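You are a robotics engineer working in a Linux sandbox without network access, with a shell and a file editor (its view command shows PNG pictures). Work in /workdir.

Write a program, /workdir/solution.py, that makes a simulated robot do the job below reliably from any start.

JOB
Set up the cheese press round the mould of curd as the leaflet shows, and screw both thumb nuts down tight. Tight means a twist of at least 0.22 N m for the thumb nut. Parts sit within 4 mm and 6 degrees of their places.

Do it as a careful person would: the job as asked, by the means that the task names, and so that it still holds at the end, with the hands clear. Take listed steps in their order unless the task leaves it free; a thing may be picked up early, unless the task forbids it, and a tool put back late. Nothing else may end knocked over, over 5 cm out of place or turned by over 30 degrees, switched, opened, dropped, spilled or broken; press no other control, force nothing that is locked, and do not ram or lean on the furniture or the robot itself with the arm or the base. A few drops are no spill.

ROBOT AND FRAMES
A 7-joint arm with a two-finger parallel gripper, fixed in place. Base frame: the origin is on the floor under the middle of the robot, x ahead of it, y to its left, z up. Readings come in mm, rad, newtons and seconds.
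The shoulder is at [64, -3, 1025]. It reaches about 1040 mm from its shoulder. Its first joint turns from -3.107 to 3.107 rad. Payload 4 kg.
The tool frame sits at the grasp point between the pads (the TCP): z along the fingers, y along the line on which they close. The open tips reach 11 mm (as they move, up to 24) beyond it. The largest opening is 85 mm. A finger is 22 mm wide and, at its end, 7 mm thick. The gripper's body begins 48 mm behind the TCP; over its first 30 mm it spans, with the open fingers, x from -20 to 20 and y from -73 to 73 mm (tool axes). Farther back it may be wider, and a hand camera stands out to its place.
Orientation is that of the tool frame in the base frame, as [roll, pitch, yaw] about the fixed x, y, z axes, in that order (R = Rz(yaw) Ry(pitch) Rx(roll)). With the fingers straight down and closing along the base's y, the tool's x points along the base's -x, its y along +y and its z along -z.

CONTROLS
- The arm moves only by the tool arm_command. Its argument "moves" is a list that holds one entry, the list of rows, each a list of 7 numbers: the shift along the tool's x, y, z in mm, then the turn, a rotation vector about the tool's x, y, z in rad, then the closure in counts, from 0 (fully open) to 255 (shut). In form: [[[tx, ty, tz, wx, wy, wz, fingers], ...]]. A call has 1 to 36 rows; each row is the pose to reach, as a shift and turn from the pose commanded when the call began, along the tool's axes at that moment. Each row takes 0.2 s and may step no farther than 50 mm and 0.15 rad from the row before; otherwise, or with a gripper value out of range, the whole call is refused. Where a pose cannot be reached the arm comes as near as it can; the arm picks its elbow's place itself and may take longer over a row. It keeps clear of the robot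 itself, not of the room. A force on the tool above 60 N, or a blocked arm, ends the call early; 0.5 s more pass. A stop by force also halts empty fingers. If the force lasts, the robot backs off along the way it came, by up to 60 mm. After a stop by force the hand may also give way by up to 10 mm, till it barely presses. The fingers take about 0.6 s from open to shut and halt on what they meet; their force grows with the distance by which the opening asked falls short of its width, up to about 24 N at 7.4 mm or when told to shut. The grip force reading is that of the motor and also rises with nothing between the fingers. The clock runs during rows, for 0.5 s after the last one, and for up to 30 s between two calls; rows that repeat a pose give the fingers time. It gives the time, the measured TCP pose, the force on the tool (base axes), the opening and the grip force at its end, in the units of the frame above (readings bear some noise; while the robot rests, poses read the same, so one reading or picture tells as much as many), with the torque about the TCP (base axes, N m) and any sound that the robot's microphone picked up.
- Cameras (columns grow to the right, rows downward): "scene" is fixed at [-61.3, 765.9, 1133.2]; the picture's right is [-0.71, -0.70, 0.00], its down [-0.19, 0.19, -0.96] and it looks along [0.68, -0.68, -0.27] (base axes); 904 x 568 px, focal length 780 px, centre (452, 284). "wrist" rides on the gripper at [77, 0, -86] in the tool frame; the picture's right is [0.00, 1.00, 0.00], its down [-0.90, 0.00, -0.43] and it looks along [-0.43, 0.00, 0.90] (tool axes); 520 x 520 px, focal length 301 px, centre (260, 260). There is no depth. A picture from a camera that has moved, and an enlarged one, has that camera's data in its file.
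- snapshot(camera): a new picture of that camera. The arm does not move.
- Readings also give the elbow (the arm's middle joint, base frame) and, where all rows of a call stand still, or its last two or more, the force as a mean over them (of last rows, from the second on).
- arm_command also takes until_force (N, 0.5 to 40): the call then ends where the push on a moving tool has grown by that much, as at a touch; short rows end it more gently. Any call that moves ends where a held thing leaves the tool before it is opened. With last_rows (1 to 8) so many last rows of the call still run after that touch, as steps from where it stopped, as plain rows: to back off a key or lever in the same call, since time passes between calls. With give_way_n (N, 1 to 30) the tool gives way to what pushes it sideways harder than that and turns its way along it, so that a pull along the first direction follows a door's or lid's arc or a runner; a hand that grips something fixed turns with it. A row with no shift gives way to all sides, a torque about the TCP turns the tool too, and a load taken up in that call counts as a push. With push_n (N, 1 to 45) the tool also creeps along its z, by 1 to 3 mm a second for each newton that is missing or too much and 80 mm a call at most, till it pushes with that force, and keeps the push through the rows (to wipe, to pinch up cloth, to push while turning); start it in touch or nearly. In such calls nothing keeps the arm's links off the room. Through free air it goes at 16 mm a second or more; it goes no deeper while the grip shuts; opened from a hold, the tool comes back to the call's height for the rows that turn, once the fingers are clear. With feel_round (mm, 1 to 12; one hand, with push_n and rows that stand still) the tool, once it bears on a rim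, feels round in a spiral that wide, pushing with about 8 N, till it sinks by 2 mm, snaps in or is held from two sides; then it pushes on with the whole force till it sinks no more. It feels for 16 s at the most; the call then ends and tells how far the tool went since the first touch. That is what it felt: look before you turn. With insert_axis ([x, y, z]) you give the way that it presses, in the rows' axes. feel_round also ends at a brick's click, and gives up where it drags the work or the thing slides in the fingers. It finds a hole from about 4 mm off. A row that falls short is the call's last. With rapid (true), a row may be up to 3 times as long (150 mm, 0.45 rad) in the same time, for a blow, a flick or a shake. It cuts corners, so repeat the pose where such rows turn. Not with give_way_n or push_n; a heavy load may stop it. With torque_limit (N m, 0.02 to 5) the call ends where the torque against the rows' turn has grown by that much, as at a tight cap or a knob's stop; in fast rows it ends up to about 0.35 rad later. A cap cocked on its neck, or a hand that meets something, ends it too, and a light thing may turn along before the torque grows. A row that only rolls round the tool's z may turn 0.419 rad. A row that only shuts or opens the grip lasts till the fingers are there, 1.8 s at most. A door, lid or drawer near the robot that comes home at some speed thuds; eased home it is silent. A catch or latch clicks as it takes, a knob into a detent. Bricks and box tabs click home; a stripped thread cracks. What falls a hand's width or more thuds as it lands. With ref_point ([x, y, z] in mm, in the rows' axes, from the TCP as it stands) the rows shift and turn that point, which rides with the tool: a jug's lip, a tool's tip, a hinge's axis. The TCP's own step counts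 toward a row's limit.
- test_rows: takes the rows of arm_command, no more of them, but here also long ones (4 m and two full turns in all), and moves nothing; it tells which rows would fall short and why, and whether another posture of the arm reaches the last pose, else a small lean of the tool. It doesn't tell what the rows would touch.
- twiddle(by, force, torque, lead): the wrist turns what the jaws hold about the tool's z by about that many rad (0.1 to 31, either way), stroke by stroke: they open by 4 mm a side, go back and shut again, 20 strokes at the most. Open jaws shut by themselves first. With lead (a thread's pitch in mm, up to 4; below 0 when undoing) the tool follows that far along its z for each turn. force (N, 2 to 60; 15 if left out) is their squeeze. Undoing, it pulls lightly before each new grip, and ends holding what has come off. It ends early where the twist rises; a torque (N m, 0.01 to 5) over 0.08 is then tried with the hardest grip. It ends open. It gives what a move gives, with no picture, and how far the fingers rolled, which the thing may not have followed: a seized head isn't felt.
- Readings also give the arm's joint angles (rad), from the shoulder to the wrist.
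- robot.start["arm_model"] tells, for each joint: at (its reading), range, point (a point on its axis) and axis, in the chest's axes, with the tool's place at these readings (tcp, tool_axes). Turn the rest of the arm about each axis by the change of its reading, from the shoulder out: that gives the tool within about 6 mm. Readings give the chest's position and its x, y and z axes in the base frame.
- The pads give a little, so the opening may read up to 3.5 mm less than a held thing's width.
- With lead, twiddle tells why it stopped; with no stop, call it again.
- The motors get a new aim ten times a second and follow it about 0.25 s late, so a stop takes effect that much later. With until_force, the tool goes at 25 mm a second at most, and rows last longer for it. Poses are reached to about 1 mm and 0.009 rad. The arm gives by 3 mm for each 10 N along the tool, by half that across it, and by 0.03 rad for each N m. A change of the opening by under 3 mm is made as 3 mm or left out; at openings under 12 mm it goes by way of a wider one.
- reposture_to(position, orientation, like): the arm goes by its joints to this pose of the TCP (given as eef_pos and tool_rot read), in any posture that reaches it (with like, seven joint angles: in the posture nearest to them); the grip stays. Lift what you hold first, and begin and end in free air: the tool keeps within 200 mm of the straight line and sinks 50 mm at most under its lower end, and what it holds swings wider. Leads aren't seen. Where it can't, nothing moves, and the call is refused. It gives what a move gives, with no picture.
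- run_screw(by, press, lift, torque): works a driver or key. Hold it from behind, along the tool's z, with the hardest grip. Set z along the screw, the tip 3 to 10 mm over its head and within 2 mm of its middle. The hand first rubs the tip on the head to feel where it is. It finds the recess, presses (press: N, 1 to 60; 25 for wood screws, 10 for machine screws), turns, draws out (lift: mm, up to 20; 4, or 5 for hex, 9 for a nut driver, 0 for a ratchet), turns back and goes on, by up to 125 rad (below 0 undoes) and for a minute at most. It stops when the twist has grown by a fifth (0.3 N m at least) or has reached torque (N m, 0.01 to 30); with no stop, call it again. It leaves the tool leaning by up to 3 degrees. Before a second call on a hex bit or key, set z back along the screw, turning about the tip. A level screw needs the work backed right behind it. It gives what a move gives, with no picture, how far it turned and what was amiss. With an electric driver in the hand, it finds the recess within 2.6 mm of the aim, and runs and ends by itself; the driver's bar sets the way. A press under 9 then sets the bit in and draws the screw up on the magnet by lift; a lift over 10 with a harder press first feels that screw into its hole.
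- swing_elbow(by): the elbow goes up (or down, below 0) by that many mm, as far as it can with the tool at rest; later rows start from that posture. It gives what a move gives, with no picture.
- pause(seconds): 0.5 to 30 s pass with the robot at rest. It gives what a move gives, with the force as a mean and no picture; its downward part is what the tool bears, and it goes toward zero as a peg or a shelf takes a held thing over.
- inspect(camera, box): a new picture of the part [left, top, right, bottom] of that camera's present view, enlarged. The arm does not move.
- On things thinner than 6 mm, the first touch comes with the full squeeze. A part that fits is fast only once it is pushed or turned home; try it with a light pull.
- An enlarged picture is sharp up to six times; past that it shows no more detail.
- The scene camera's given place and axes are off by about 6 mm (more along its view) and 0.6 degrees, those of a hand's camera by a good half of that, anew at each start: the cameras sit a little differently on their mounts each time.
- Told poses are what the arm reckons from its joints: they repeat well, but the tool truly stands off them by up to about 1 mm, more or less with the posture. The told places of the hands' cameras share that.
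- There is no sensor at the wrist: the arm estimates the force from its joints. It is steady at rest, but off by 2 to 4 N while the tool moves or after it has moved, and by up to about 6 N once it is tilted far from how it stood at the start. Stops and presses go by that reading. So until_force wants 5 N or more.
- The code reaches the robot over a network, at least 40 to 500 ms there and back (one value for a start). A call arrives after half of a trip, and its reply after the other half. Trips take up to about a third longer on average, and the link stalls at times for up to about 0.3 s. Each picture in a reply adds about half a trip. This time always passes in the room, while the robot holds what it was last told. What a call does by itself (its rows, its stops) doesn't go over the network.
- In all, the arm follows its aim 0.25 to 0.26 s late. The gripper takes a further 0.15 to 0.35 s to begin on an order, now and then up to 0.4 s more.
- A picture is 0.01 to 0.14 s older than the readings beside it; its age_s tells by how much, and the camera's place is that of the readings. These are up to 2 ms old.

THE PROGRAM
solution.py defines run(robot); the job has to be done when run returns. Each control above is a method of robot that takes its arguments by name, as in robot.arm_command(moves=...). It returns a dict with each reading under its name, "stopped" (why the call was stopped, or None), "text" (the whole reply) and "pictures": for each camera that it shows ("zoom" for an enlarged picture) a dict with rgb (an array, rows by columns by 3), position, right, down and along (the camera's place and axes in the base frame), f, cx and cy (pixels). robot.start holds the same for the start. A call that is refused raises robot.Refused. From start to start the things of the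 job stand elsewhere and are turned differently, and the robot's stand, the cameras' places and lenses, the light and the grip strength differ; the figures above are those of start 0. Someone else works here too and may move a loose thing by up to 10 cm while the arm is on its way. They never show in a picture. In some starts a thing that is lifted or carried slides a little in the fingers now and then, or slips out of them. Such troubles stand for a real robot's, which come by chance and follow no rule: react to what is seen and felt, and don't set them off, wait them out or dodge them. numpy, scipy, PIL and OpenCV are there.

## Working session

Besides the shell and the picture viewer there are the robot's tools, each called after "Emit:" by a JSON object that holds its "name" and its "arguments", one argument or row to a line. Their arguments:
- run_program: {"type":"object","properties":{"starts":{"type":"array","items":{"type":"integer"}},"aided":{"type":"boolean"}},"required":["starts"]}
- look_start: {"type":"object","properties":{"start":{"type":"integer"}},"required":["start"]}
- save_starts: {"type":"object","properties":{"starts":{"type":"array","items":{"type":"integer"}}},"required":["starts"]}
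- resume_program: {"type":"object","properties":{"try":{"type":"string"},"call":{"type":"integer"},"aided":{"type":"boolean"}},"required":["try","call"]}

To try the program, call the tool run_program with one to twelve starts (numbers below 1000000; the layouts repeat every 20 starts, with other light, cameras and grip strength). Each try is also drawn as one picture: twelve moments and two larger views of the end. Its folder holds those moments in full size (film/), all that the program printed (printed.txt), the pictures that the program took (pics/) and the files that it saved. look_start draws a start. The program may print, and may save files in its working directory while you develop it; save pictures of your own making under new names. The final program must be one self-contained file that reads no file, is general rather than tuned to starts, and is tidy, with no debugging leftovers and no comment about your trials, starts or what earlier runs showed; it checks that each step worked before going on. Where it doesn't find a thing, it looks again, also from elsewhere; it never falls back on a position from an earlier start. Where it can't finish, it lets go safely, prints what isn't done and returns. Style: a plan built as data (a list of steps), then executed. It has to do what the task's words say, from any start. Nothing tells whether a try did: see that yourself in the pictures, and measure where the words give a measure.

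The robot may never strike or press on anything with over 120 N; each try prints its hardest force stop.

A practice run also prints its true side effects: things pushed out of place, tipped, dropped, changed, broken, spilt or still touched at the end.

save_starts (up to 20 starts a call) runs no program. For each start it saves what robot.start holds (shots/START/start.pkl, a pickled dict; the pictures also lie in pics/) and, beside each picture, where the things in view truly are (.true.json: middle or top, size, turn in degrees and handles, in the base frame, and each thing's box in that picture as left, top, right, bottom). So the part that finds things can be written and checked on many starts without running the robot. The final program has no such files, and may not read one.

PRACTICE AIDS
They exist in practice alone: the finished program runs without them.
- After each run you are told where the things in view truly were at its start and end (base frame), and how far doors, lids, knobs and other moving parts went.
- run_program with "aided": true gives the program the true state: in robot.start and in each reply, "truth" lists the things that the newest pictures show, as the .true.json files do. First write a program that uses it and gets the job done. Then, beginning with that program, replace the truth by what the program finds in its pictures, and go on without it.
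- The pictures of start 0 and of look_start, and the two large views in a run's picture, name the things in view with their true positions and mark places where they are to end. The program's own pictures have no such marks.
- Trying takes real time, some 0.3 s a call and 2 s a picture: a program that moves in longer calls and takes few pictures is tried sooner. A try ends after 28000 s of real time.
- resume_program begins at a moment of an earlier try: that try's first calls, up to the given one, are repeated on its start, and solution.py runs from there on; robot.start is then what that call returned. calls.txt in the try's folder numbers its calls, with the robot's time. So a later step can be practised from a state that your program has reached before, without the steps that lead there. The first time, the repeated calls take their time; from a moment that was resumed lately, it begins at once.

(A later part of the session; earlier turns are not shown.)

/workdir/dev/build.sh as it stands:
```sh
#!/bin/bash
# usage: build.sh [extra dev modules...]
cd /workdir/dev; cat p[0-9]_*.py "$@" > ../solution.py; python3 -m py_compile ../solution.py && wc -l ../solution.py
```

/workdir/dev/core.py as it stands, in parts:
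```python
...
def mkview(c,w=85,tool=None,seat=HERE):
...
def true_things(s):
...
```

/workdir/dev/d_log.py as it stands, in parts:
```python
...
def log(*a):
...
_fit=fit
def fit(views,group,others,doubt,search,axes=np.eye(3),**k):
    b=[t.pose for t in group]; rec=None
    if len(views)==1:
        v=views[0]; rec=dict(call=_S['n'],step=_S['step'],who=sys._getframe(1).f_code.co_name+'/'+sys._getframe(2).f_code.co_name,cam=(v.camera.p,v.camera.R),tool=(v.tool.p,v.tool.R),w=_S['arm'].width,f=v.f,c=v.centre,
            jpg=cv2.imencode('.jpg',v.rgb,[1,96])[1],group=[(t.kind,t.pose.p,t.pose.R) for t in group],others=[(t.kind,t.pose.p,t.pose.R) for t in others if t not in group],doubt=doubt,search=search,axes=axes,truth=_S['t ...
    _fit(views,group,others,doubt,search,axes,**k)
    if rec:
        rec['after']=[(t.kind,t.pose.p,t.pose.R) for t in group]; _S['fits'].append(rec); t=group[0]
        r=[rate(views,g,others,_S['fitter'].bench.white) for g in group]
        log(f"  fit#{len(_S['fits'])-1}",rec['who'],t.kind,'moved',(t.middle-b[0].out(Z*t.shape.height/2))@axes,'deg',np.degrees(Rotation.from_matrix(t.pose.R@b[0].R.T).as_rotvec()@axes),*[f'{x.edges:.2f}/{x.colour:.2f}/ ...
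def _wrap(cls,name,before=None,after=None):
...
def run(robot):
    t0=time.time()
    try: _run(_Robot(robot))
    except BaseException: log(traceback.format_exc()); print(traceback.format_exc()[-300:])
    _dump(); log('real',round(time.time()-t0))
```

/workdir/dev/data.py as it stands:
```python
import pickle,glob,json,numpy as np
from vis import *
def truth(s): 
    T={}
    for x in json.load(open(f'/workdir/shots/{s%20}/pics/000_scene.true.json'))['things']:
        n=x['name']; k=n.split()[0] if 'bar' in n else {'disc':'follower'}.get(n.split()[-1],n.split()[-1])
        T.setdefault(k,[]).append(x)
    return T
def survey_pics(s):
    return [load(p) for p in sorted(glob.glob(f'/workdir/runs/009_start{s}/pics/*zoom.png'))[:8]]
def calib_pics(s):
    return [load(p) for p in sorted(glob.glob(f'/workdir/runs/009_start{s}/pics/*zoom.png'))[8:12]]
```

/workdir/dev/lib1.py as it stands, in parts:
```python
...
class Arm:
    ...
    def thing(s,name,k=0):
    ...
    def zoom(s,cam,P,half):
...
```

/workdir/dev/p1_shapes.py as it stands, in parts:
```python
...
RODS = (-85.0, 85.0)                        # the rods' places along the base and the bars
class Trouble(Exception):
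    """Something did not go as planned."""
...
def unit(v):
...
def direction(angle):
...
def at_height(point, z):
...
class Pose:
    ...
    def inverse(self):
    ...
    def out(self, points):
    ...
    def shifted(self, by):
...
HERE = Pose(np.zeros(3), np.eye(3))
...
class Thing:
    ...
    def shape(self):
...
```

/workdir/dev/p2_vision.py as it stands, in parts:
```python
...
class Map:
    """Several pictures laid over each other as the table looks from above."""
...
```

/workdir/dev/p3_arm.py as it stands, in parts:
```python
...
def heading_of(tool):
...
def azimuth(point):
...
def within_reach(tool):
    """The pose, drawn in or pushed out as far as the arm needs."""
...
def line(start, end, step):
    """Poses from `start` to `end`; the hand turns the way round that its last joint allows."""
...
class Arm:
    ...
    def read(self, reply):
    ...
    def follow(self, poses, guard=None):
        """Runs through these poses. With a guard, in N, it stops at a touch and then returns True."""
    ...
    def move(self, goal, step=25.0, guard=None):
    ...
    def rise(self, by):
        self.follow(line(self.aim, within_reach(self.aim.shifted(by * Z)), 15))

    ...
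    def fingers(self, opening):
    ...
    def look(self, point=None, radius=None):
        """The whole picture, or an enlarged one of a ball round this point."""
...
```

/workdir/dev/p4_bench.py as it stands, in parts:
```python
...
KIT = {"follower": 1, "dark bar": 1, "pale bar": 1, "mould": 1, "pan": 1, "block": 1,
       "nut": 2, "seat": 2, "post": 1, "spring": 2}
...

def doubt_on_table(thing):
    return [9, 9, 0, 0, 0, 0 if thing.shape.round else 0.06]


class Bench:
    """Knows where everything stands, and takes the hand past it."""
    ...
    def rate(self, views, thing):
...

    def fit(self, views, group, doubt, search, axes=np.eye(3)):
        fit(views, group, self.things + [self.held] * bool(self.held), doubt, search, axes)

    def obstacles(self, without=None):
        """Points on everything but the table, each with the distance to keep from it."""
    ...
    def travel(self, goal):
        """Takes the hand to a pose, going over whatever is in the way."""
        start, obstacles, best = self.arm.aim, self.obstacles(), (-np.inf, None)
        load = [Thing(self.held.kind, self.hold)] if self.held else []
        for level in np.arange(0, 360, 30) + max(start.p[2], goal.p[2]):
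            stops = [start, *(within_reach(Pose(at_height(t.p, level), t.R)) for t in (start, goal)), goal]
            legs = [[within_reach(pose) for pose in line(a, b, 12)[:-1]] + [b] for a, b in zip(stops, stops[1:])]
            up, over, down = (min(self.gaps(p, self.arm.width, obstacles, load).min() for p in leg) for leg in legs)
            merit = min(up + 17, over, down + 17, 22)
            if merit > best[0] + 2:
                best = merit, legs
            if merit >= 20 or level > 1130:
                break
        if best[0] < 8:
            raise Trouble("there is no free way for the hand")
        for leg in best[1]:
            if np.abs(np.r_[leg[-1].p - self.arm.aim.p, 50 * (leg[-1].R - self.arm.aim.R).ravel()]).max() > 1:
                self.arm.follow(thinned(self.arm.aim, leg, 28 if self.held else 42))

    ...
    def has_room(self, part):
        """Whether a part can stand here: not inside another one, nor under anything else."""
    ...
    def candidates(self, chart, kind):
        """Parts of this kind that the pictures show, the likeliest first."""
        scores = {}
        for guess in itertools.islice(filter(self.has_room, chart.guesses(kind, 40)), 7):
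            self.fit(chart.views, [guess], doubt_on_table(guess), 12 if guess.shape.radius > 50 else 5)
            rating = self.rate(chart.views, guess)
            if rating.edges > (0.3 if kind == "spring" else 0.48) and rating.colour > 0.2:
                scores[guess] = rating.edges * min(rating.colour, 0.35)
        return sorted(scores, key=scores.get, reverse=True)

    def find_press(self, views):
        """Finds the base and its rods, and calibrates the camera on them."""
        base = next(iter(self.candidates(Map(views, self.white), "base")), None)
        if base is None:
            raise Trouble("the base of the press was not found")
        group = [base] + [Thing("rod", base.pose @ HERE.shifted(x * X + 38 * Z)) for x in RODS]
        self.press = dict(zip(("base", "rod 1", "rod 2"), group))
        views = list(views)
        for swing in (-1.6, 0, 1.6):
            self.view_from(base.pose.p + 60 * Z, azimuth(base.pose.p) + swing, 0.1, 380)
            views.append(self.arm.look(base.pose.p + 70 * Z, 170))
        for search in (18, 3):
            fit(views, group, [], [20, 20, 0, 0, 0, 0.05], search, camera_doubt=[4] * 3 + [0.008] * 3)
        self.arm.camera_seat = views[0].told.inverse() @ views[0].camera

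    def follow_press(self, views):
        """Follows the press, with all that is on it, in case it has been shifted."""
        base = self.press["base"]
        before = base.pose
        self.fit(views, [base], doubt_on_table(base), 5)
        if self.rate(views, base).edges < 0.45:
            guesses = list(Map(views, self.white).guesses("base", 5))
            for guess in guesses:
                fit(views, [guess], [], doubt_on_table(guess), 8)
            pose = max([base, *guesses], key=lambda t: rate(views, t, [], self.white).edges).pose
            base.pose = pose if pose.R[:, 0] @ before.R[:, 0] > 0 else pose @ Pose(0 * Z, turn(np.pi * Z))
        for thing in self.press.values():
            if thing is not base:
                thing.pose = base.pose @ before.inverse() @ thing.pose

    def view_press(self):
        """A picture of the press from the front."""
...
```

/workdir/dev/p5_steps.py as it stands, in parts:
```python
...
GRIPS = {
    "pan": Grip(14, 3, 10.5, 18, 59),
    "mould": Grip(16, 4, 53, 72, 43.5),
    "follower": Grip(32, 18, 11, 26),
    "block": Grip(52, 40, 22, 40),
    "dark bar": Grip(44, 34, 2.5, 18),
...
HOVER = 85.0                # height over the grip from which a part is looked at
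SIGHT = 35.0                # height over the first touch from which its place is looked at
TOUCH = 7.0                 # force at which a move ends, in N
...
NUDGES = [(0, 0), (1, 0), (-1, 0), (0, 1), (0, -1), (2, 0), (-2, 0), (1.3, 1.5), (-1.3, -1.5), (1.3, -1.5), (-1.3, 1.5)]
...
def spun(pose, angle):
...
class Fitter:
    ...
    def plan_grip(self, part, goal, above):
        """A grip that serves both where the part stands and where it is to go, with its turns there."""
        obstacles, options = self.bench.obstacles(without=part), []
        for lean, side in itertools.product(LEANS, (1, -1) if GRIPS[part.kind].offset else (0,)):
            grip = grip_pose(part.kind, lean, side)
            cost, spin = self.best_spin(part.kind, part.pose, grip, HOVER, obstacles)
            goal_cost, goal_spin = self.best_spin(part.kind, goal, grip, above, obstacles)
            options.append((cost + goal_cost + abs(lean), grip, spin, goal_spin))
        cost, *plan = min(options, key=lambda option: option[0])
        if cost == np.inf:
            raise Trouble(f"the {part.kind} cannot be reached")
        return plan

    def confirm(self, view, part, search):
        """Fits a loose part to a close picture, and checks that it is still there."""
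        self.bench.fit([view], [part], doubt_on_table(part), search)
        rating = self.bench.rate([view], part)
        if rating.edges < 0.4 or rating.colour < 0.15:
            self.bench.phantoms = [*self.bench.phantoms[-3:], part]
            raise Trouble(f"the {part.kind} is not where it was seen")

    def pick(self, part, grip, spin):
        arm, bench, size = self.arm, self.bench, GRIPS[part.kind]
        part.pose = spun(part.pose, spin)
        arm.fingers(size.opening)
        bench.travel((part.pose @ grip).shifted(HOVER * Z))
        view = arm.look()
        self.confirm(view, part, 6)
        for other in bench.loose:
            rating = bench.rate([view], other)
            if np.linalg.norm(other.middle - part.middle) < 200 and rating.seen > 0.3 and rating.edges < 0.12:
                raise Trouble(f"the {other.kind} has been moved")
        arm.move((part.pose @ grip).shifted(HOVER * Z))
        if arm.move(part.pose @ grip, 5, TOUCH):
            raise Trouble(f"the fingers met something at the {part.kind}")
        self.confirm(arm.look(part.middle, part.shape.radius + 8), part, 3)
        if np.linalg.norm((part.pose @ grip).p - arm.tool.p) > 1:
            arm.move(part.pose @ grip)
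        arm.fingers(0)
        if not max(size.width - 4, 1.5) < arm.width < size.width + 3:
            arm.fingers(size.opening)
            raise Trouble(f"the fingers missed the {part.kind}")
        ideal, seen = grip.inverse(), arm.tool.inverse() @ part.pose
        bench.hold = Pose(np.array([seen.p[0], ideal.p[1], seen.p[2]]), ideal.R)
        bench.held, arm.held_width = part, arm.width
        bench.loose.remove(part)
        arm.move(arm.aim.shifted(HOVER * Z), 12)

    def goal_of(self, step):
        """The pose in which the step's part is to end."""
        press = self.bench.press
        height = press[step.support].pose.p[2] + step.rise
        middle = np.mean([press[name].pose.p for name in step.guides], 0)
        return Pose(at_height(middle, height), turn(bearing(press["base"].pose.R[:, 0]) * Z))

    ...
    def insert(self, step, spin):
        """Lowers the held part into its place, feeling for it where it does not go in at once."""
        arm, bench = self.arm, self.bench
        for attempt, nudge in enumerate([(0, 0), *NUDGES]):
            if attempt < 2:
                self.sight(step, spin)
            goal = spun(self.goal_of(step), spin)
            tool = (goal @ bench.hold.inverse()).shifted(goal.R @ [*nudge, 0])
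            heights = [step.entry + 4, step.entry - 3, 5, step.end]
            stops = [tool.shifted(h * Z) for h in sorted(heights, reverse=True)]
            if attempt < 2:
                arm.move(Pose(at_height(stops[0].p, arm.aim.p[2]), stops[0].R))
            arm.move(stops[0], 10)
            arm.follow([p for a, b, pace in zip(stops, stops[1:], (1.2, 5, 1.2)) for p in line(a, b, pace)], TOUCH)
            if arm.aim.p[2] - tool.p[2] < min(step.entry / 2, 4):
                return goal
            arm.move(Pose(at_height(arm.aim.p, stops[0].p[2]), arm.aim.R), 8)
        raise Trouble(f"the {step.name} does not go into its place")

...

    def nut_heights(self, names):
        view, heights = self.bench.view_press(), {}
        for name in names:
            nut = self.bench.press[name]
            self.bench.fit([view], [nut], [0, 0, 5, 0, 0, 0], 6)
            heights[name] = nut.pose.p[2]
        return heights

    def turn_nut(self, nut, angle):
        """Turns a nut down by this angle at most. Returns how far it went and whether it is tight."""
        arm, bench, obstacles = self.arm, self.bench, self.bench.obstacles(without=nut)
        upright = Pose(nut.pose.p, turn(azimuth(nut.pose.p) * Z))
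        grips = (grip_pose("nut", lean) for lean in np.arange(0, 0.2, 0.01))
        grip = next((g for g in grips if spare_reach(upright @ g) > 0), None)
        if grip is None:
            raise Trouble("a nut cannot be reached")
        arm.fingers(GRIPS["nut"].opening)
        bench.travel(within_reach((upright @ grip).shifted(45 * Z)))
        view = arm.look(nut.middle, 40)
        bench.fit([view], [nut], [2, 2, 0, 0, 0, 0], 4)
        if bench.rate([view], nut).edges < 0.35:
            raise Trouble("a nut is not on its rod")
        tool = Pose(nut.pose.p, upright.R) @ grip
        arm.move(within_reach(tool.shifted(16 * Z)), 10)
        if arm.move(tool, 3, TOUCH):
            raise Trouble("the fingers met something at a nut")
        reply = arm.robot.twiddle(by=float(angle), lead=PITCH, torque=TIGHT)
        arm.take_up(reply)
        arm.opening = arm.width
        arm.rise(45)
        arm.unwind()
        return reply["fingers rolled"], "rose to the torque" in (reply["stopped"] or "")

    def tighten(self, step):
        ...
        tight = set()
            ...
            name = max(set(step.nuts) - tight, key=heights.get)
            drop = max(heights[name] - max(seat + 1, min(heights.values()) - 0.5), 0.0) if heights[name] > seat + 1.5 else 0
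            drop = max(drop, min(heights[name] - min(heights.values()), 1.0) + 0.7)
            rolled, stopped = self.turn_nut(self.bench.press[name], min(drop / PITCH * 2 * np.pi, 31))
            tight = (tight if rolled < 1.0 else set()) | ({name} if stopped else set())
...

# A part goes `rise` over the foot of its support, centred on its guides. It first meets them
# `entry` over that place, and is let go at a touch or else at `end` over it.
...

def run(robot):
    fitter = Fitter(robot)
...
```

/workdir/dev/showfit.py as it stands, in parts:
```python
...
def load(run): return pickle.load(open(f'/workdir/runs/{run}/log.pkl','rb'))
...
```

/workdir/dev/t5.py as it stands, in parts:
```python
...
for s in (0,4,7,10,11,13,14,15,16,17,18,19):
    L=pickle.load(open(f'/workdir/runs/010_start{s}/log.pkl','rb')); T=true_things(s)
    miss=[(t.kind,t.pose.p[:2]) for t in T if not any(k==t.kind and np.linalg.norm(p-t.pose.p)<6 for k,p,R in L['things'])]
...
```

```bash
cd /workdir/dev; python3 - <<'E'
def sub(s,a,b,n=1):
    assert s.count(a)>=1,a
    return s.replace(a,b)
s=open('p3_arm.py').read()
s=sub(s,'''        self.follow(line(self.aim, within_reach(self.aim.shifted(by * Z)), 15))''','''        self.follow([within_reach(pose) for pose in line(self.aim, self.aim.shifted(by * Z), 11)])''')
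open('p3_arm.py','w').write(s)

s=open('p4_bench.py').read()
s=sub(s,'''def doubt_on_table(thing):
    return [9, 9, 0, 0, 0, 0 if thing.shape.round else 0.06]
''','''def sideways(thing, reach):
    """The doubt about a thing that stands level, and may be off by so much."""
    return [reach, reach, 0, 0, 0, 0 if thing.shape.round else reach / 170]
''')
s=sub(s,'''    def fit(self, views, group, doubt, search, axes=np.eye(3)):
        fit(views, group, self.things + [self.held] * bool(self.held), doubt, search, axes)
''','''    def fit(self, views, group, doubt, frame=None):
        fit(views, group, self.things + [self.held] * bool(self.held), doubt, frame)
''')
s=sub(s,'''            stops = [start, *(within_reach(Pose(at_height(t.p, level), t.R)) for t in (start, goal)), goal]
''','''            stops = [start, *(Pose(at_height(t.p, level), t.R) for t in (start, goal)), goal]
''')
s=sub(s,'''[[within_reach(pose) for pose in line(a, b, 12)[:-1]] + [b] for a, b in zip(stops, stops[1:])]''','''[[within_reach(pose) for pose in line(a, b, 12)] for a, b in zip(stops, stops[1:])]''')
s=sub(s,'''self.fit(chart.views, [guess], doubt_on_table(guess), 12 if guess.shape.radius > 50 else 5)''','''self.fit(chart.views, [guess], sideways(guess, 11 if guess.shape.radius > 50 else 5))''')
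s=sub(s,'''        for search in (18, 3):
            fit(views, group, [], [20, 20, 0, 0, 0, 0.05], search, camera_doubt=[4] * 3 + [0.008] * 3)
''','''        for size in (1.0, 0.4):
            fit(views, group, [], sideways(base, 10 * size), camera_doubt=size * np.repeat([5, 0.01], 3))
''')
s=sub(s,"self.fit(views, [base], doubt_on_table(base), 5)","self.fit(views, [base], sideways(base, 5))")
s=sub(s,"fit(views, [guess], [], doubt_on_table(guess), 8)","fit(views, [guess], [], sideways(guess, 8))")
open('p4_bench.py','w').write(s)

s=open('p5_steps.py').read()
s=sub(s,'''options.append((cost + goal_cost + abs(lean), grip, spin, goal_spin))''','''options.append((cost + goal_cost + abs(lean) * (6 if side else 1), grip, spin, goal_spin))''')
s=sub(s,'''    def confirm(self, view, part, search):''','''    def confirm(self, view, part, reach):''')
s=sub(s,"self.bench.fit([view], [part], doubt_on_table(part), search)","self.bench.fit([view], [part], sideways(part, reach))")
s=sub(s,"        arm.move(arm.aim.shifted(HOVER * Z), 12)\n","        arm.rise(HOVER)\n")
a=s.index('    def goal_of('); b=s.index('    def nut_heights(')
s=s[:a]+'''    def goal_of(self, step, guides=None):
        """Where the step's part is to end: as near the middle of the press as its guides let it."""
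        press = self.bench.press
        middle = np.mean([t.pose.p for t in guides or map(press.get, step.guides)], 0)
        inward = at_height(press["base"].pose.p - middle, 0)
        middle = middle + unit(inward) * min(np.linalg.norm(inward), step.play)
        return Pose(at_height(middle, press[step.support].pose.p[2] + step.rise), press["base"].pose.R)

    def sight(self, step, spin):
        """Holds the part over its place, measures both in one picture, and returns the place."""
        arm, bench, part = self.arm, self.bench, self.bench.held
        goal = spun(self.goal_of(step), spin)
        tool = (goal @ bench.hold.inverse()).shifted((step.entry + SIGHT) * Z)
        if not part.shape.round:
            tool = tool.shifted(-45 * goal.R[:, 1] * np.sign(goal.R[:, 1] @ direction(azimuth(goal.p))))
        elif "rod" in step.guides[0]:
            tool = tool.shifted(-20 * direction(heading_of(tool)))
        bench.travel(tool)
        part.pose = arm.tool @ bench.hold
        view = arm.look(part.pose.p - 10 * Z, part.shape.radius + 32)
        doubt = [12, 2.5, 6, 0.12, 0.1, 0] if GRIPS[part.kind].offset else [6, 1.5, 6, 0.01, 0.1, 0.008]
        bench.fit([view], [part], doubt, arm.tool @ HERE.shifted(15 * Z))
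        if bench.rate([view], part).edges < 0.4:
            raise Trouble(f"the {part.kind} sits badly in the fingers")
        bench.hold = arm.tool.inverse() @ part.pose
        bench.fit([view], list(bench.press.values()), [4, 4, 0, 0, 0, 0])
        guides = [Thing(t.kind, t.pose) for t in map(bench.press.get, step.guides)]
        others = [part, *(t for name, t in bench.press.items() if name not in step.guides)]
        fit([view], guides, others, [1.5, 1.5, 0, 0, 0, 0])
        if max(rate([view], guide, others, bench.white).edges for guide in guides) < 0.3:
            raise Trouble(f"the place of the {part.kind} is not where it was seen")
        return spun(self.goal_of(step, guides), spin)

    def insert(self, step, spin):
        """Lowers the held part into its place, feeling for it where it does not go in at once."""
        arm, bench = self.arm, self.bench
        for attempt, nudge in enumerate([(0, 0), *NUDGES]):
            if attempt < 2:
                goal = self.sight(step, spin)
            tool = (goal @ bench.hold.inverse()).shifted(goal.R @ [*nudge, 0])
            stops = [tool.shifted(h * Z) for h in sorted([step.entry + 6, step.entry - 3, 5, step.end])[::-1]]
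            arm.move(stops[0], 10)
            arm.follow([p for a, b, pace in zip(stops, stops[1:], (1.2, 5, 1.2)) for p in line(a, b, pace)], TOUCH)
            if arm.tool.p[2] - tool.p[2] < min(step.entry / 2 + 1, 4):
                return goal
            arm.move(Pose(at_height(arm.aim.p, stops[0].p[2]), arm.aim.R), 8)
        raise Trouble(f"the {step.name} does not go into its place")

    def let_go(self, rise):
        arm = self.arm
        if arm.tool.p[2] > arm.aim.p[2] + 1.2:
            arm.move(Pose(at_height(arm.aim.p, arm.tool.p[2] - 0.3), arm.aim.R))
        arm.fingers(GRIPS[self.bench.held.kind].opening)
        self.bench.held = None
        arm.rise(rise)

    def put(self, step):
        """Puts one part in place and checks that it is there."""
        bench = self.bench
        goal = self.goal_of(step)
        parts = [t for t in bench.loose if t.kind == step.kind]
        if not parts:
            raise Trouble(f"the {step.name} was not found")
        part = min(parts, key=lambda t: np.linalg.norm(t.middle - goal.p))
        grip, spin, goal_spin = self.plan_grip(part, goal, step.entry + 7)
        self.pick(part, grip, spin)
        part.pose = self.insert(step, goal_spin)
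        self.let_go(max(step.entry + 10, 35))
        bench.press[step.name] = part
        view = bench.view_press()
        seen = Thing(part.kind, part.pose)
        fit([view], [seen], [t for t in bench.things if t is not part], [2, 2, 8, 0.06, 0.06, 0])
        rating = rate([view], seen, [t for t in bench.things if t is not part], bench.white)
        if rating.edges < 0.3 or not -10 < seen.pose.p[2] - part.pose.p[2] < 6:
            del bench.press[step.name]
            raise Trouble(f"the {step.name} did not stay in its place")

'''+s[b:]
s=sub(s,"[0, 0, 5, 0, 0, 0], 6)","[0, 0, 6, 0, 0, 0])")
s=sub(s,"[2, 2, 0, 0, 0, 0], 4)","[3, 3, 0, 0, 0, 0])")
s=sub(s,"arm, bench, obstacles = self.arm, self.bench, self.bench.obstacles(without=nut)","arm, bench = self.arm, self.bench")
a=s.index('            drop = max(heights[name] - max(seat'); b=s.index('            rolled, stopped')
s=s[:a]+'''            drop = max(heights[name] - seat - 1, min(heights[name] - min(heights.values()), 1) + 0.7)
'''+s[b:]
a=s.index('# A part goes `rise`'); b=s.index('def run(')
s=s[:a]+'''# A part goes `rise` over the foot of its support, centred on its guides to within `play`. It
# first meets them `entry` over that place, and is let go at a touch or else at `end` over it.
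Put = namedtuple("Put", "name kind guides support rise entry play end", defaults=(0.0, -4.0))
Tighten = namedtuple("Tighten", "name nuts support rise")
PLAN = [
    Put("pan", "pan", ["base"], "base", 26, 6),
    Put("mould", "mould", ["pan"], "pan", 4, 5, play=0.5),
    Put("follower", "follower", ["mould"], "mould", 49, 23, play=1.0),
    Put("block", "block", ["follower"], "follower", 8, 18, play=0.3),
    Put("dark bar", "dark bar", ["rod 1", "rod 2"], "block", 40, 90),
    Put("post", "post", ["dark bar"], "dark bar", 8, 10),
    Put("seat 1", "seat", ["rod 1"], "dark bar", 18, 72, end=1.2),
    Put("seat 2", "seat", ["rod 2"], "dark bar", 18, 72, end=1.0),
    Put("spring 1", "spring", ["rod 1"], "seat 1", 10, 62, end=1.2),
    Put("spring 2", "spring", ["rod 2"], "seat 2", 10, 62, end=1.2),
    Put("pale bar", "pale bar", ["rod 1", "rod 2"], "spring 1", 36, 29),
    Put("nut 1", "nut", ["rod 1"], "rod 1", 175, 4),
    Put("nut 2", "nut", ["rod 2"], "rod 2", 175, 4),
    Tighten("tightening of the nuts", ["nut 1", "nut 2"], "pale bar", 16),
]


'''+s[b:]
open('p5_steps.py','w').write(s)

s=open('d_log.py').read()
s=sub(s,"def fit(views,group,others,doubt,search,axes=np.eye(3),**k):\n","def fit(views,group,others,doubt,frame=None,**k):\n    axes=frame.R if frame else np.eye(3)\n")
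s=sub(s,"doubt=doubt,search=search,axes=axes,","doubt=doubt,frame=frame and (frame.p,frame.R),")
s=sub(s,"_fit(views,group,others,doubt,search,axes,**k)","_fit(views,group,others,doubt,frame,**k)")
s=sub(s,"for g in group]\n        log(","for g in group[:2]]\n        log(")
s=sub(s,"print(traceback.format_exc()[-300:])","print(traceback.format_exc()[-60:])")
s=sub(s,"log(traceback.format_exc());","log(traceback.format_exc()[-500:]);")
open('d_log.py','w').write(s)
E
cat > t14.py <<'E'
from core import *
import sys
for s in map(int,sys.argv[1:]):
    L=pickle.load(open(f'/workdir/runs/010_start{s}/log.pkl','rb')); old=Pose(*L['seat'])
    V=[mkview(vis.load(p)) for p in sorted(glob.glob(f'/workdir/runs/010_start{s}/pics/*zoom.png'))]
    b=Bench(None); b.white=L['white']; t0=time.time()
    base=b.candidates(Map(V[:11],b.white),'base')[0]
    group = [base] + [Thing("rod", base.pose @ HERE.shifted(x * X + 38 * Z)) for x in RODS]; t1=time.time()
    for size in (1.0, 0.4):
        fit(V, group, [], sideways(base, 10 * size), camera_doubt=size * np.repeat([5, 0.01], 3))
    seat=V[0].told.inverse()@V[0].camera; t2=time.time()
    print(s,'seat',seat.p,Rotation.from_matrix(seat.R).as_rotvec()*1e3,'old',old.p,Rotation.from_matrix(old.R).as_rotvec()*1e3,'base',(base.pose.p-L['things'][0][1])[:2],'%.2f'%rate(V,base,[],b.white).edges)
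    b.press=dict(zip('abc',group)); b.clutter=None; M=Map(V[:11],b.white); T=true_things(s); out=[]
    for kind,n in KIT.items():
        for part in b.candidates(M,kind):
            if n and b.has_room(part):
                b.loose.append(part); n-=1; out.append(min(np.linalg.norm(t.pose.p-part.pose.p) for t in T if t.kind==kind))
        if n: out.append(-1)
    print('    ',np.round(out,1),'times',round(t1-t0),round(t2-t1),round(time.time()-t2))
E
(python3 t14.py 0 4 7 10 11 13 > /tmp/a.txt & python3 t14.py 14 15 16 17 18 19 > /tmp/b.txt; wait); cat /tmp/a.txt /tmp/b.txt
```

```text
0 seat [ 1.73  0.48 -2.65] [ 2.39 -2.35 -4.31] old [ 1.55  0.58 -2.69] [ 2.67 -1.92 -4.15] base [-0.01 -0.  ] 0.87
     [1.5 0.2 0.6 0.9 0.7 1.4 1.1 1.5 1.3 1.3 1.5 0.7 1.2] times 4 3 19
4 seat [ 0.67 -1.21 -7.57] [-3.02  3.19 -2.44] old [ 0.7  -1.28 -7.51] [-3.08  3.14 -2.42] base [-0.02  0.02] 0.87
     [1.3 0.3 0.6 0.9 0.7 0.2 0.7 0.8 0.6 0.7 0.9 1.1 1. ] times 5 3 17
7 seat [ 0.07  2.61 -0.26] [-0.31  0.79 -2.66] old [-0.02  2.65 -0.17] [-0.1   0.98 -2.7 ] base [-0.01 -0.02] 0.86
     [0.8 1.6 1.2 1.9 1.4 1.  0.8 0.6 0.6 1.7 1.2 1.4 1. ] times 4 3 18
10 seat [ 0.79 -2.9  -7.35] [-3.08 -1.99  1.99] old [ 0.87 -2.97 -7.21] [-3.12 -2.2   2.04] base [-0.01  0.02] 0.86
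     [1.4 1.9 1.4 1.6 1.6 1.1 1.1 1.  1.1 1.  0.7 1.1 0.7] times 4 2 18
11 seat [ 1.5  -2.58  0.99] [-1.07  1.24  6.02] old [ 1.49 -2.61  1.03] [-1.04  1.26  6.11] base [-0.01  0.  ] 0.85
     [1.5 1.5 1.6 2.1 2.3 1.1 1.9 1.4 1.9 1.5 1.7 1.8 2.4] times 4 3 19
13 seat [-4.15 -0.11 -2.1 ] [ 0.46  2.03 -5.76] old [-3.87 -0.16 -2.39] [ 0.45  1.41 -5.82] base [-0.04  0.08] 0.86
     [2.  2.3 2.4 2.1 2.5 2.  1.6 1.6 1.8 2.2 1.6 2.  2.2] times 4 2 18
14 seat [-0.71 -0.27 -0.5 ] [-3.97  1.08 -4.71] old [-0.89 -0.44 -0.39] [-4.24  1.53 -4.85] base [-0.05 -0.  ] 0.85
     [1.2 0.9 0.8 1.6 0.9 0.6 0.6 0.7 0.8 1.  1.  1.1 0.9] times 4 3 19
15 seat [-0.55  1.31  7.24] [-2.47 -3.3   2.48] old [-0.49  1.35  7.22] [-2.35 -3.42  2.5 ] base [0.01 0.03] 0.87
     [ 1.3  1.2  1.2  1.5  1.5  0.9  1.   1.7  1.6 -1.   0.7  1.   3.6] times 4 3 18
16 seat [ 0.23 -0.46  2.12] [-3.21  2.49  2.64] old [ 0.23 -0.52  2.14] [-3.35  2.5   2.59] base [-0.01  0.02] 0.87
     [1.5 1.1 0.8 1.4 2.2 0.9 1.  0.8 0.9 1.7 1.3 1.3 1.5] times 5 3 18
17 seat [-3.59  4.83  1.81] [ 3.15 -1.64  2.59] old [-3.55  4.86  1.86] [ 3.27 -1.7   2.47] base [0.   0.01] 0.85
     [0.4 0.8 0.7 1.1 0.9 0.8 0.9 0.7 0.6 0.8 0.5 0.8 1.2] times 5 3 18
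18 seat [-2.99 -0.14 -0.89] [-1.67  5.21  4.74] old [-2.98 -0.19 -0.83] [-1.76  5.19  4.69] base [-0.    0.01] 0.87
     [1.  1.4 1.1 1.3 0.9 1.  1.1 1.1 1.1 1.7 1.2 1.  0.7] times 5 2 18
19 seat [-0.29  1.14 -2.69] [ 3.3  -6.46  0.17] old [-0.24  1.14 -2.57] [ 3.38 -6.5   0.11] base [0.01 0.04] 0.86
     [1.6 0.8 0.5 0.5 0.4 0.7 1.4 1.3 1.1 1.  1.3 1.  1. ] times 5 3 18
```

```bash
cd /workdir; dev/build.sh d_log.py
```

```text
1150 ../solution.py
```

Emit:
{"name": "run_program", "arguments": {
  "starts": [0,1,3,6,14],
  "aided": true
}}

```text
start 0: the program ran to its end; ended at 312 s after 185 calls; force stops 0; side effects: press bar is still touched; picture: runs/012_start0/film.png
truly, at the start (base frame, mm): cheese press base middle [619.0, 179.0, 848.0], turned -90.0 degrees; gauge post middle [573.0, -189.0, 782.0], turned -105.0 degrees; whey pan middle [656.0, 408.0, 749.0], turned 170.0 degrees; cheese mould middle [485.0, 371.0, 776.0], turned 168.0 degrees; follower disc middle [653.0, -59.0, 753.0], turned 46.0 degrees; pusher block middle [495.0, -157.0, 760.0], turned 106.0 degrees; dark press bar middle [438.0, 156.0, 749.0], turned -96.0 degrees; pale top bar middle [507.0, 129.0, 748.0], turned -90.0 degrees; brass spring seat middle [437.0, -72.0, 745.0], turned 82.0 degrees; coil spring middle [725.0, 26.0, 758.0], turned 30.0 degrees; brass spring seat middle [558.0, -101.0, 745.0], turned -103.0 degrees; coil spring middle [487.0, -73.0, 758.0], turned 9.0 degrees; thumb nut middle [721.0, -165.0, 750.0], turned -151.0 degrees; thumb nut middle [502.0, -242.0, 750.0], turned -138.0 degrees
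truly, at the end (base frame, mm): cheese press base middle [634.0, 191.0, 848.0], turned -77.0 degrees; gauge post middle [573.0, -189.0, 782.0], turned -105.0 degrees; whey pan middle [635.0, 191.0, 775.0], turned -87.0 degrees; cheese mould middle [636.0, 191.0, 806.0], turned -134.0 degrees; follower disc middle [636.0, 190.0, 832.0], turned 59.0 degrees; pusher block middle [636.0, 190.0, 847.0], turned -165.0 degrees; dark press bar middle [618.0, 183.0, 978.0], turned -89.0 degrees; pale top bar middle [507.0, 129.0, 748.0], turned -90.0 degrees; brass spring seat middle [437.0, -72.0, 745.0], turned 82.0 degrees; coil spring middle [725.0, 26.0, 758.0], turned 30.0 degrees; brass spring seat middle [558.0, -101.0, 745.0], turned -103.0 degrees; coil spring middle [487.0, -73.0, 758.0], turned 9.0 degrees; thumb nut middle [721.0, -165.0, 750.0], turned -151.0 degrees; thumb nut middle [502.0, -242.0, 750.0], turned -138.0 degrees; leaflet middle [917.0, 208.0, 873.0], turned -80.0 degrees
truly, parts that move: green mailer right lid wing turns from 90 (shut) to 0 (open) degrees: 0 at the start, 0 to 0 on the way, 0 at the end
dark bar: the dark bar does not go into its place
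2, in recover
    raise SystemExit("held")
SystemExit: held

start 1: the program ran to its end; ended at 172 s after 91 calls; force stops 0; side effects: none; picture: runs/012_start1/film.png
truly, at the start (base frame, mm): cheese press base middle [649.0, 269.0, 848.0], turned -101.0 degrees; gauge post middle [514.0, 47.0, 782.0], turned -116.0 degrees; whey pan middle [695.0, 535.0, 749.0], turned 170.0 degrees; cheese mould middle [493.0, 556.0, 776.0], turned -16.0 degrees; follower disc middle [751.0, 3.0, 753.0], turned 93.0 degrees; pusher block middle [576.0, -133.0, 760.0], turned 146.0 degrees; dark press bar middle [448.0, 327.0, 749.0], turned -93.0 degrees; pale top bar middle [516.0, 247.0, 748.0], turned -88.0 degrees; brass spring seat middle [850.0, -26.0, 745.0], turned -32.0 degrees; coil spring middle [743.0, 93.0, 758.0], turned 95.0 degrees; brass spring seat middle [460.0, 52.0, 745.0], turned -12.0 degrees; coil spring middle [407.0, 164.0, 758.0], turned 62.0 degrees; thumb nut middle [502.0, -45.0, 750.0], turned 101.0 degrees; thumb nut middle [583.0, 63.0, 750.0], turned 73.0 degrees
truly, at the end (base frame, mm): cheese press base middle [649.0, 269.0, 848.0], turned -101.0 degrees; gauge post middle [514.0, 47.0, 782.0], turned -116.0 degrees; whey pan middle [672.0, 531.0, 749.0], turned 176.0 degrees; cheese mould middle [493.0, 556.0, 776.0], turned -16.0 degrees; follower disc middle [751.0, 3.0, 753.0], turned 93.0 degrees; pusher block middle [576.0, -133.0, 760.0], turned 146.0 degrees; dark press bar middle [448.0, 327.0, 749.0], turned -93.0 degrees; pale top bar middle [516.0, 247.0, 748.0], turned -88.0 degrees; brass spring seat middle [850.0, -26.0, 745.0], turned -32.0 degrees; coil spring middle [743.0, 93.0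, 758.0], turned 95.0 degrees; brass spring seat middle [460.0, 52.0, 745.0], turned -12.0 degrees; coil spring middle [407.0, 164.0, 758.0], turned 62.0 degrees; thumb nut middle [502.0, -45.0, 750.0], turned 101.0 degrees; thumb nut middle [583.0, 63.0, 750.0], turned 73.0 degrees; leaflet middle [476.0, -415.0, 873.0], turned 90.0 degrees; green mailer tuck flap middle [610.0, -415.0, 741.0], turned to -0.0 degrees (shut 90.0, open 0.0)
truly, parts that move: green mailer tuck flap turns from 90 (shut) to 0 (open) degrees: -0 at the start, -0 to -0 on the way, -0 at the end; green mailer right lid wing turns from 90 (shut) to 0 (open) degrees: 0 at the start, 0 to 0 on the way, 0 at the end; green mailer right back ear turns from 90 (shut) to 0 (open) degrees: 0 at the start, 0 to 0 on the way, 0 at the end
pan: the part slipped out of the fingers
pan: the part slipped out of the fingers

Refused: row 1 steps farther than a row can; nothing moved

start 3: the program ran to its end; ended at 543 s after 308 calls; force stops 0; side effects: none; picture: runs/012_start3/film.png
truly, at the start (base frame, mm): cheese press base middle [672.0, 153.0, 848.0], turned -89.0 degrees; gauge post middle [705.0, -135.0, 782.0], turned -56.0 degrees; whey pan middle [682.0, 423.0, 749.0], turned 69.0 degrees; cheese mould middle [492.0, 330.0, 776.0], turned -19.0 degrees; follower disc middle [708.0, -39.0, 753.0], turned 69.0 degrees; pusher block middle [617.0, -210.0, 760.0], turned -103.0 degrees; dark press bar middle [433.0, 123.0, 749.0], turned -94.0 degrees; pale top bar middle [553.0, 152.0, 748.0], turned -90.0 degrees; brass spring seat middle [452.0, -119.0, 745.0], turned -106.0 degrees; coil spring middle [580.0, -64.0, 758.0], turned -160.0 degrees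; brass spring seat middle [534.0, -135.0, 745.0], turned 65.0 degrees; coil spring middle [409.0, -43.0, 758.0], turned -59.0 degrees; thumb nut middle [545.0, -13.0, 750.0], turned -171.0 degrees; thumb nut middle [761.0, -171.0, 750.0], turned 94.0 degrees
truly, at the end (base frame, mm): cheese press base middle [672.0, 153.0, 848.0], turned -89.0 degrees; gauge post middle [673.0, 153.0, 917.0], turned -24.0 degrees; whey pan middle [673.0, 154.0, 775.0], turned -169.0 degrees; cheese mould middle [673.0, 153.0, 806.0], turned 28.0 degrees; pusher block middle [673.0, 154.0, 847.0], turned -87.0 degrees; dark press bar middle [673.0, 153.0, 876.0], turned -89.0 degrees; pale top bar middle [553.0, 152.0, 748.0], turned -90.0 degrees; brass spring seat middle [671.0, 239.0, 890.0], turned 1.0 degrees; coil spring middle [673.0, 67.0, 913.0], turned -117.0 degrees; brass spring seat middle [673.0, 69.0, 890.0], turned 127.0 degrees; coil spring middle [409.0, -43.0, 758.0], turned -59.0 degrees; thumb nut middle [545.0, -13.0, 750.0], turned -171.0 degrees; thumb nut middle [761.0, -171.0, 750.0], turned 94.0 degrees; salve tin middle [830.0, -245.0, 749.0], turned 90.0 degrees; green mailer right lid wing middle [704.0, -443.0, 741.0], turned to 0.0 degrees (shut 90.0, open 0.0); green mailer right back ear middle [806.0, -430.0, 741.0], turned to 0.0 degrees (shut 90.0, open 0.0)
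truly, parts that move: green mailer right lid wing turns from 90 (shut) to 0 (open) degrees: 0 at the start, 0 to 0 on the way, 0 at the end; green mailer right back ear turns from 90 (shut) to 0 (open) degrees: 0 at the start, 0 to 0 on the way, 0 at the end
spring 2: the spring cannot be reached
spring 2: the spring cannot be reached
spring 2: the spring cannot be reached
Not done: spring 2, pale bar, nut 1, nut 2, tightening of the nuts

start 6: the program ran to its end; ended at 509 s after 297 calls; force stops 0; side effects: none; picture: runs/012_start6/film.png
truly, at the start (base frame, mm): cheese press base middle [706.0, 161.0, 848.0], turned 103.0 degrees; gauge post middle [637.0, -108.0, 782.0], turned -104.0 degrees; whey pan middle [725.0, 402.0, 749.0], turned -86.0 degrees; cheese mould middle [535.0, 410.0, 776.0], turned -180.0 degrees; follower disc middle [762.0, -43.0, 753.0], turned -96.0 degrees; pusher block middle [765.0, -142.0, 760.0], turned -46.0 degrees; dark press bar middle [505.0, 81.0, 749.0], turned -86.0 degrees; pale top bar middle [562.0, 150.0, 748.0], turned -90.0 degrees; brass spring seat middle [548.0, -84.0, 745.0], turned -138.0 degrees; coil spring middle [452.0, 15.0, 758.0], turned -155.0 degrees; brass spring seat middle [484.0, -138.0, 745.0], turned 175.0 degrees; coil spring middle [742.0, -251.0, 758.0], turned 3.0 degrees; thumb nut middle [628.0, -41.0, 750.0], turned 145.0 degrees; thumb nut middle [571.0, -157.0, 750.0], turned 88.0 degrees; leaflet middle [526.0, -565.0, 873.0], turned 90.0 degrees; green mailer right lid wing middle [754.0, -443.0, 741.0], turned to 0.0 degrees (shut 90.0, open 0.0)
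truly, at the end (base frame, mm): cheese press base middle [706.0, 161.0, 848.0], turned 103.0 degrees; gauge post middle [707.0, 161.0, 917.0], turned -76.0 degrees; whey pan middle [706.0, 162.0, 775.0], turned -135.0 degrees; cheese mould middle [706.0, 163.0, 806.0], turned -106.0 degrees; follower disc middle [706.0, 162.0, 832.0], turned -83.0 degrees; pusher block middle [706.0, 163.0, 847.0], turned -17.0 degrees; dark press bar middle [707.0, 161.0, 876.0], turned -77.0 degrees; pale top bar middle [562.0, 150.0, 748.0], turned -90.0 degrees; brass spring seat middle [726.0, 79.0, 890.0], turned -51.0 degrees; coil spring middle [452.0, 15.0, 758.0], turned -155.0 degrees; brass spring seat middle [687.0, 244.0, 890.0], turned -54.0 degrees; coil spring middle [742.0, -251.0, 758.0], turned 3.0 degrees; thumb nut middle [628.0, -41.0, 750.0], turned 145.0 degrees; thumb nut middle [571.0, -157.0, 750.0], turned 88.0 degrees; leaflet middle [966.0, 154.0, 873.0], turned -104.0 degrees
truly, parts that move: green mailer right lid wing turns from 90 (shut) to 0 (open) degrees: 0 at the start, 0 to 0 on the way, 0 at the end
follower: the follower is not where it was seen
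spring 1: the spring cannot be reached
spring 1: the spring cannot be reached

Refused: row 1 steps farther than a row can; nothing moved

start 14: the program ran to its end; ended at 127 s after 76 calls; force stops 0; side effects: press mould is still touched; picture: runs/012_start14/film.png
truly, at the start (base frame, mm): cheese press base middle [723.0, 190.0, 848.0], turned -89.0 degrees; gauge post middle [628.0, 22.0, 782.0], turned -87.0 degrees; whey pan middle [721.0, 448.0, 749.0], turned 76.0 degrees; cheese mould middle [571.0, 376.0, 776.0], turned -104.0 degrees; follower disc middle [767.0, -24.0, 753.0], turned -78.0 degrees; pusher block middle [729.0, -169.0, 760.0], turned -123.0 degrees; dark press bar middle [463.0, 360.0, 749.0], turned -84.0 degrees; pale top bar middle [572.0, 164.0, 748.0], turned -90.0 degrees; brass spring seat middle [671.0, -149.0, 745.0], turned 87.0 degrees; coil spring middle [679.0, 12.0, 758.0], turned 74.0 degrees; brass spring seat middle [515.0, 212.0, 745.0], turned -76.0 degrees; coil spring middle [566.0, -4.0, 758.0], turned 85.0 degrees; thumb nut middle [577.0, -74.0, 750.0], turned -83.0 degrees; thumb nut middle [487.0, -34.0, 750.0], turned 149.0 degrees
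truly, at the end (base frame, mm): cheese press base middle [723.0, 190.0, 848.0], turned -89.0 degrees; gauge post middle [628.0, 22.0, 782.0], turned -87.0 degrees; whey pan middle [723.0, 189.0, 775.0], turned 76.0 degrees; cheese mould middle [571.0, 378.0, 861.0], turned -104.0 degrees; follower disc middle [767.0, -24.0, 753.0], turned -78.0 degrees; pusher block middle [729.0, -169.0, 760.0], turned -123.0 degrees; dark press bar middle [463.0, 360.0, 749.0], turned -84.0 degrees; pale top bar middle [572.0, 164.0, 748.0], turned -90.0 degrees; brass spring seat middle [671.0, -149.0, 745.0], turned 87.0 degrees; coil spring middle [679.0, 12.0, 758.0], turned 74.0 degrees; brass spring seat middle [515.0, 212.0, 745.0], turned -76.0 degrees; coil spring middle [566.0, -4.0, 758.0], turned 85.0 degrees; thumb nut middle [577.0, -74.0, 750.0], turned -83.0 degrees; thumb nut middle [487.0, -34.0, 750.0], turned 149.0 degrees
truly, parts that move: green mailer right lid wing turns from 90 (shut) to 0 (open) degrees: 0 at the start, 0 to 0 on the way, 0 at the end
mould: there is no free way for the hand
2, in recover
    raise SystemExit("held")
SystemExit: held
```

```bash
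cd /workdir; sed -n '/== dark bar/,$p' runs/012_start0/log.txt | cut -c1-190 | head -24; echo; cat runs/012_start1/log.txt | cut -c1-190; echo;  sed -n '/== mould/,$p' runs/012_start14/log.txt | cut -c1-190 | head -8
```

```text
[ 231.6 c132] == dark bar
[ 231.6 c132]   grip lean 0.1 roll 1.1 1.3 at [438.0 156.3]
[ 240.3 c136]   fit#28 fit/confirm dark bar moved [-0.1 -0.0  0.0] deg [ 0.0  0.0 -0.1] 0.88/0.49/0.36 err[-0.0  0.3  0.0] tilt0
[ 245.5 c139]   fit#29 fit/confirm dark bar moved [-0.6  0.0  0.0] deg [0.0 0.0 0.0] 0.80/0.48/0.27 err[-0.6  0.3  0.0] tilt0
[ 254.4 c146]   fit#30 fit/sight dark bar moved [ 0.4 -1.0  0.3] deg [ 0.0 -0.9  0.0] 0.72/0.56/0.26 err[-0.2 -0.0 -0.1] tilt0
[ 254.4 c146]   fit#31 fit/sight base moved [0.7 0.4 0.0] deg [0.0 0.0 0.0] 0.75/0.42/0.05 0.08/0.17/0.01 err[1.3 0.1] tilt0
[ 254.4 c146]   fit#32 sight/insert rod moved [-0.4  0.3  0.0] deg [0.0 0.0 0.0] 0.12/0.11/0.02 0.52/0.34/0.40 
[ 256.7 c148]   stop stopped in row 10: the force on the tool changed by as much as was ask [621.1, 178.1, 983.6] F [-0.9, -0.6, 1.9] w 34.0
[ 262.2 c152]   fit#33 fit/sight dark bar moved [-0.2  0.1 -0.1] deg [-0.0 -0.7  0.1] 0.75/0.55/0.26 err[ 0.0  0.2 -0.2] tilt0
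[ 262.2 c152]   fit#34 fit/sight base moved [-0.2  0.1  0.0] deg [0.0 0.0 0.0] 0.79/0.43/0.04 0.00/0.00/0.00 err[1.1 0.2] tilt0
[ 262.2 c152]   fit#35 sight/insert rod moved [0.3 0.6 0.0] deg [0.0 0.0 0.0] 0.00/0.00/0.00 0.51/0.37/0.43 
[ 264.4 c154]   stop stopped in row 18: the force on the tool changed by as much as was ask [620.5, 176.5, 942.9] F [-2.1, -2.6, -0.3] w 34.0
[ 271.1 c157]   stop stopped in row 10: the force on the tool changed by as much as was ask [621.2, 177.8, 983.0] F [-0.4, -0.2, 2.7] w 34.0
[ 275.2 c160]   stop stopped in row 12: the force on the tool changed by as much as was ask [621.1, 177.4, 973.6] F [0.9, -0.8, 3.1] w 34.0
[ 280.8 c163]   stop stopped in row 12: the force on the tool changed by as much as was ask [620.3, 177.3, 972.6] F [-0.4, -0.6, 1.3] w 34.0
[ 285.6 c166]   stop stopped in row 14: the force on the tool changed by as much as was ask [623.0, 179.1, 974.1] F [-1.2, 1.5, -11.7] w 34.0
[ 291.7 c169]   stop stopped in row 9: the force on the tool changed by as much as was aske [621.3, 180.7, 985.9] F [0.1, 2.0, -12.6] w 34.4
[ 295.6 c172]   stop stopped in row 7: the force on the tool changed by as much as was aske [619.7, 177.4, 987.5] F [0.0, 1.6, -12.6] w 34.0
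[ 299.1 c175]   stop stopped in row 6: the force on the tool changed by as much as was aske [618.8, 181.0, 988.1] F [0.0, 1.4, -13.6] w 34.0
[ 302.5 c178]   stop stopped in row 9: the force on the tool changed by as much as was aske [620.9, 180.4, 988.3] F [-1.0, 2.1, -12.1] w 34.0
[ 306.4 c181]   stop stopped in row 7: the force on the tool changed by as much as was aske [621.2, 184.7, 989.6] F [-1.6, 1.9, -11.3] w 34.0
[ 309.8 c184]   stop stopped in row 5: the force on the tool changed by as much as was aske [619.3, 180.3, 999.0] F [1.3, -0.4, 1.6] w 34.0
[ 312.2 c185] TROUBLE insert the dark bar does not go into its place
[ 312.2 c185]     raise Trouble(f"the {step.name} does not go into its place")

[  50.7 c43] survey 13 clutter 1447 missing []
[  50.7 c43] == pan
[  50.7 c43]   grip lean 0.42 roll -0.4 1.3 at [695.8 534.7]
[  80.5 c47]   fit#0 fit/confirm pan moved [0.0 0.1 0.0] deg [0.0 0.0 0.0] 0.80/0.73/0.37 err[ 0.9 -0.2  0.0] tilt0
[  85.7 c50]   fit#1 fit/confirm pan moved [-0.0  0.1  0.0] deg [0.0 0.0 0.0] 0.81/0.72/0.33 err[ 0.8 -0.1  0.0] tilt0
[  88.9 c54]   stop stopped in row 8: the held thing left the tool; the commanded pose is  [700.9, 475.0, 862.3] F [-0.3, 1.3, 1.4] w 0.0
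[  91.4 c54] TROUBLE put the part slipped out of the fingers
[ 122.2 c76] survey 13 clutter 1447 missing []
[ 122.2 c76] == pan
[ 122.2 c76]   grip lean 0.3 roll 0.6 0.6 at [688.4 527.7]
[ 149.0 c80]   fit#2 fit/confirm pan moved [ 0.1 -0.1  0.0] deg [0.0 0.0 0.0] 0.85/0.76/0.42 err[ 0.5 -0.4  0.0] tilt0
[ 154.2 c83]   fit#3 fit/confirm pan moved [0.1 0.1 0.0] deg [0.0 0.0 0.0] 0.75/0.66/0.31 err[ 0.6 -0.3  0.0] tilt0
[ 157.4 c87]   stop stopped in row 8: the held thing left the tool; the commanded pose is  [629.8, 537.2, 861.1] F [2.1, 0.3, -0.3] w 0.0
[ 159.9 c87] TROUBLE put the part slipped out of the fingers
[ 172.3 c90] n path])
    ~~~~~~~~~~^^^^^^^^^^^^^^^^^^^^^^^^^^^^^^^^^^^^^^^
  File "solution.py", line 581, in follow
    reply = self.robot.arm_command(moves=[rows], **options)
  File "solution.py", line 1098, in call
    d=getattr(s._r,name)(**k); _S['n']+=1
           ~~~~~~~~~~~~^^
Refused: row 1 steps farther than a row can; nothing moved

[ 172.3 c90] real 178

[ 110.5 c66] == mould
[ 110.5 c66]   grip lean 0.0 roll -0.4 1.6 at [570.2 377.1]
[ 117.7 c70]   fit#7 fit/confirm mould moved [-0.3 -0.3  0.0] deg [0.0 0.0 0.0] 0.88/0.42/0.43 err[-1.1  0.8  0.0] tilt0
[ 123.0 c73]   fit#8 fit/confirm mould moved [0.4 0.1 0.0] deg [0.0 0.0 0.0] 0.88/0.34/0.33 err[-0.7  0.9  0.0] tilt0
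[ 127.4 c76] TROUBLE insert there is no free way for the hand
[ 127.4 c76]  705, in travel
    raise Trouble("there is no free way for the hand")
<run_path>.Trouble: there is no free way for the hand
```

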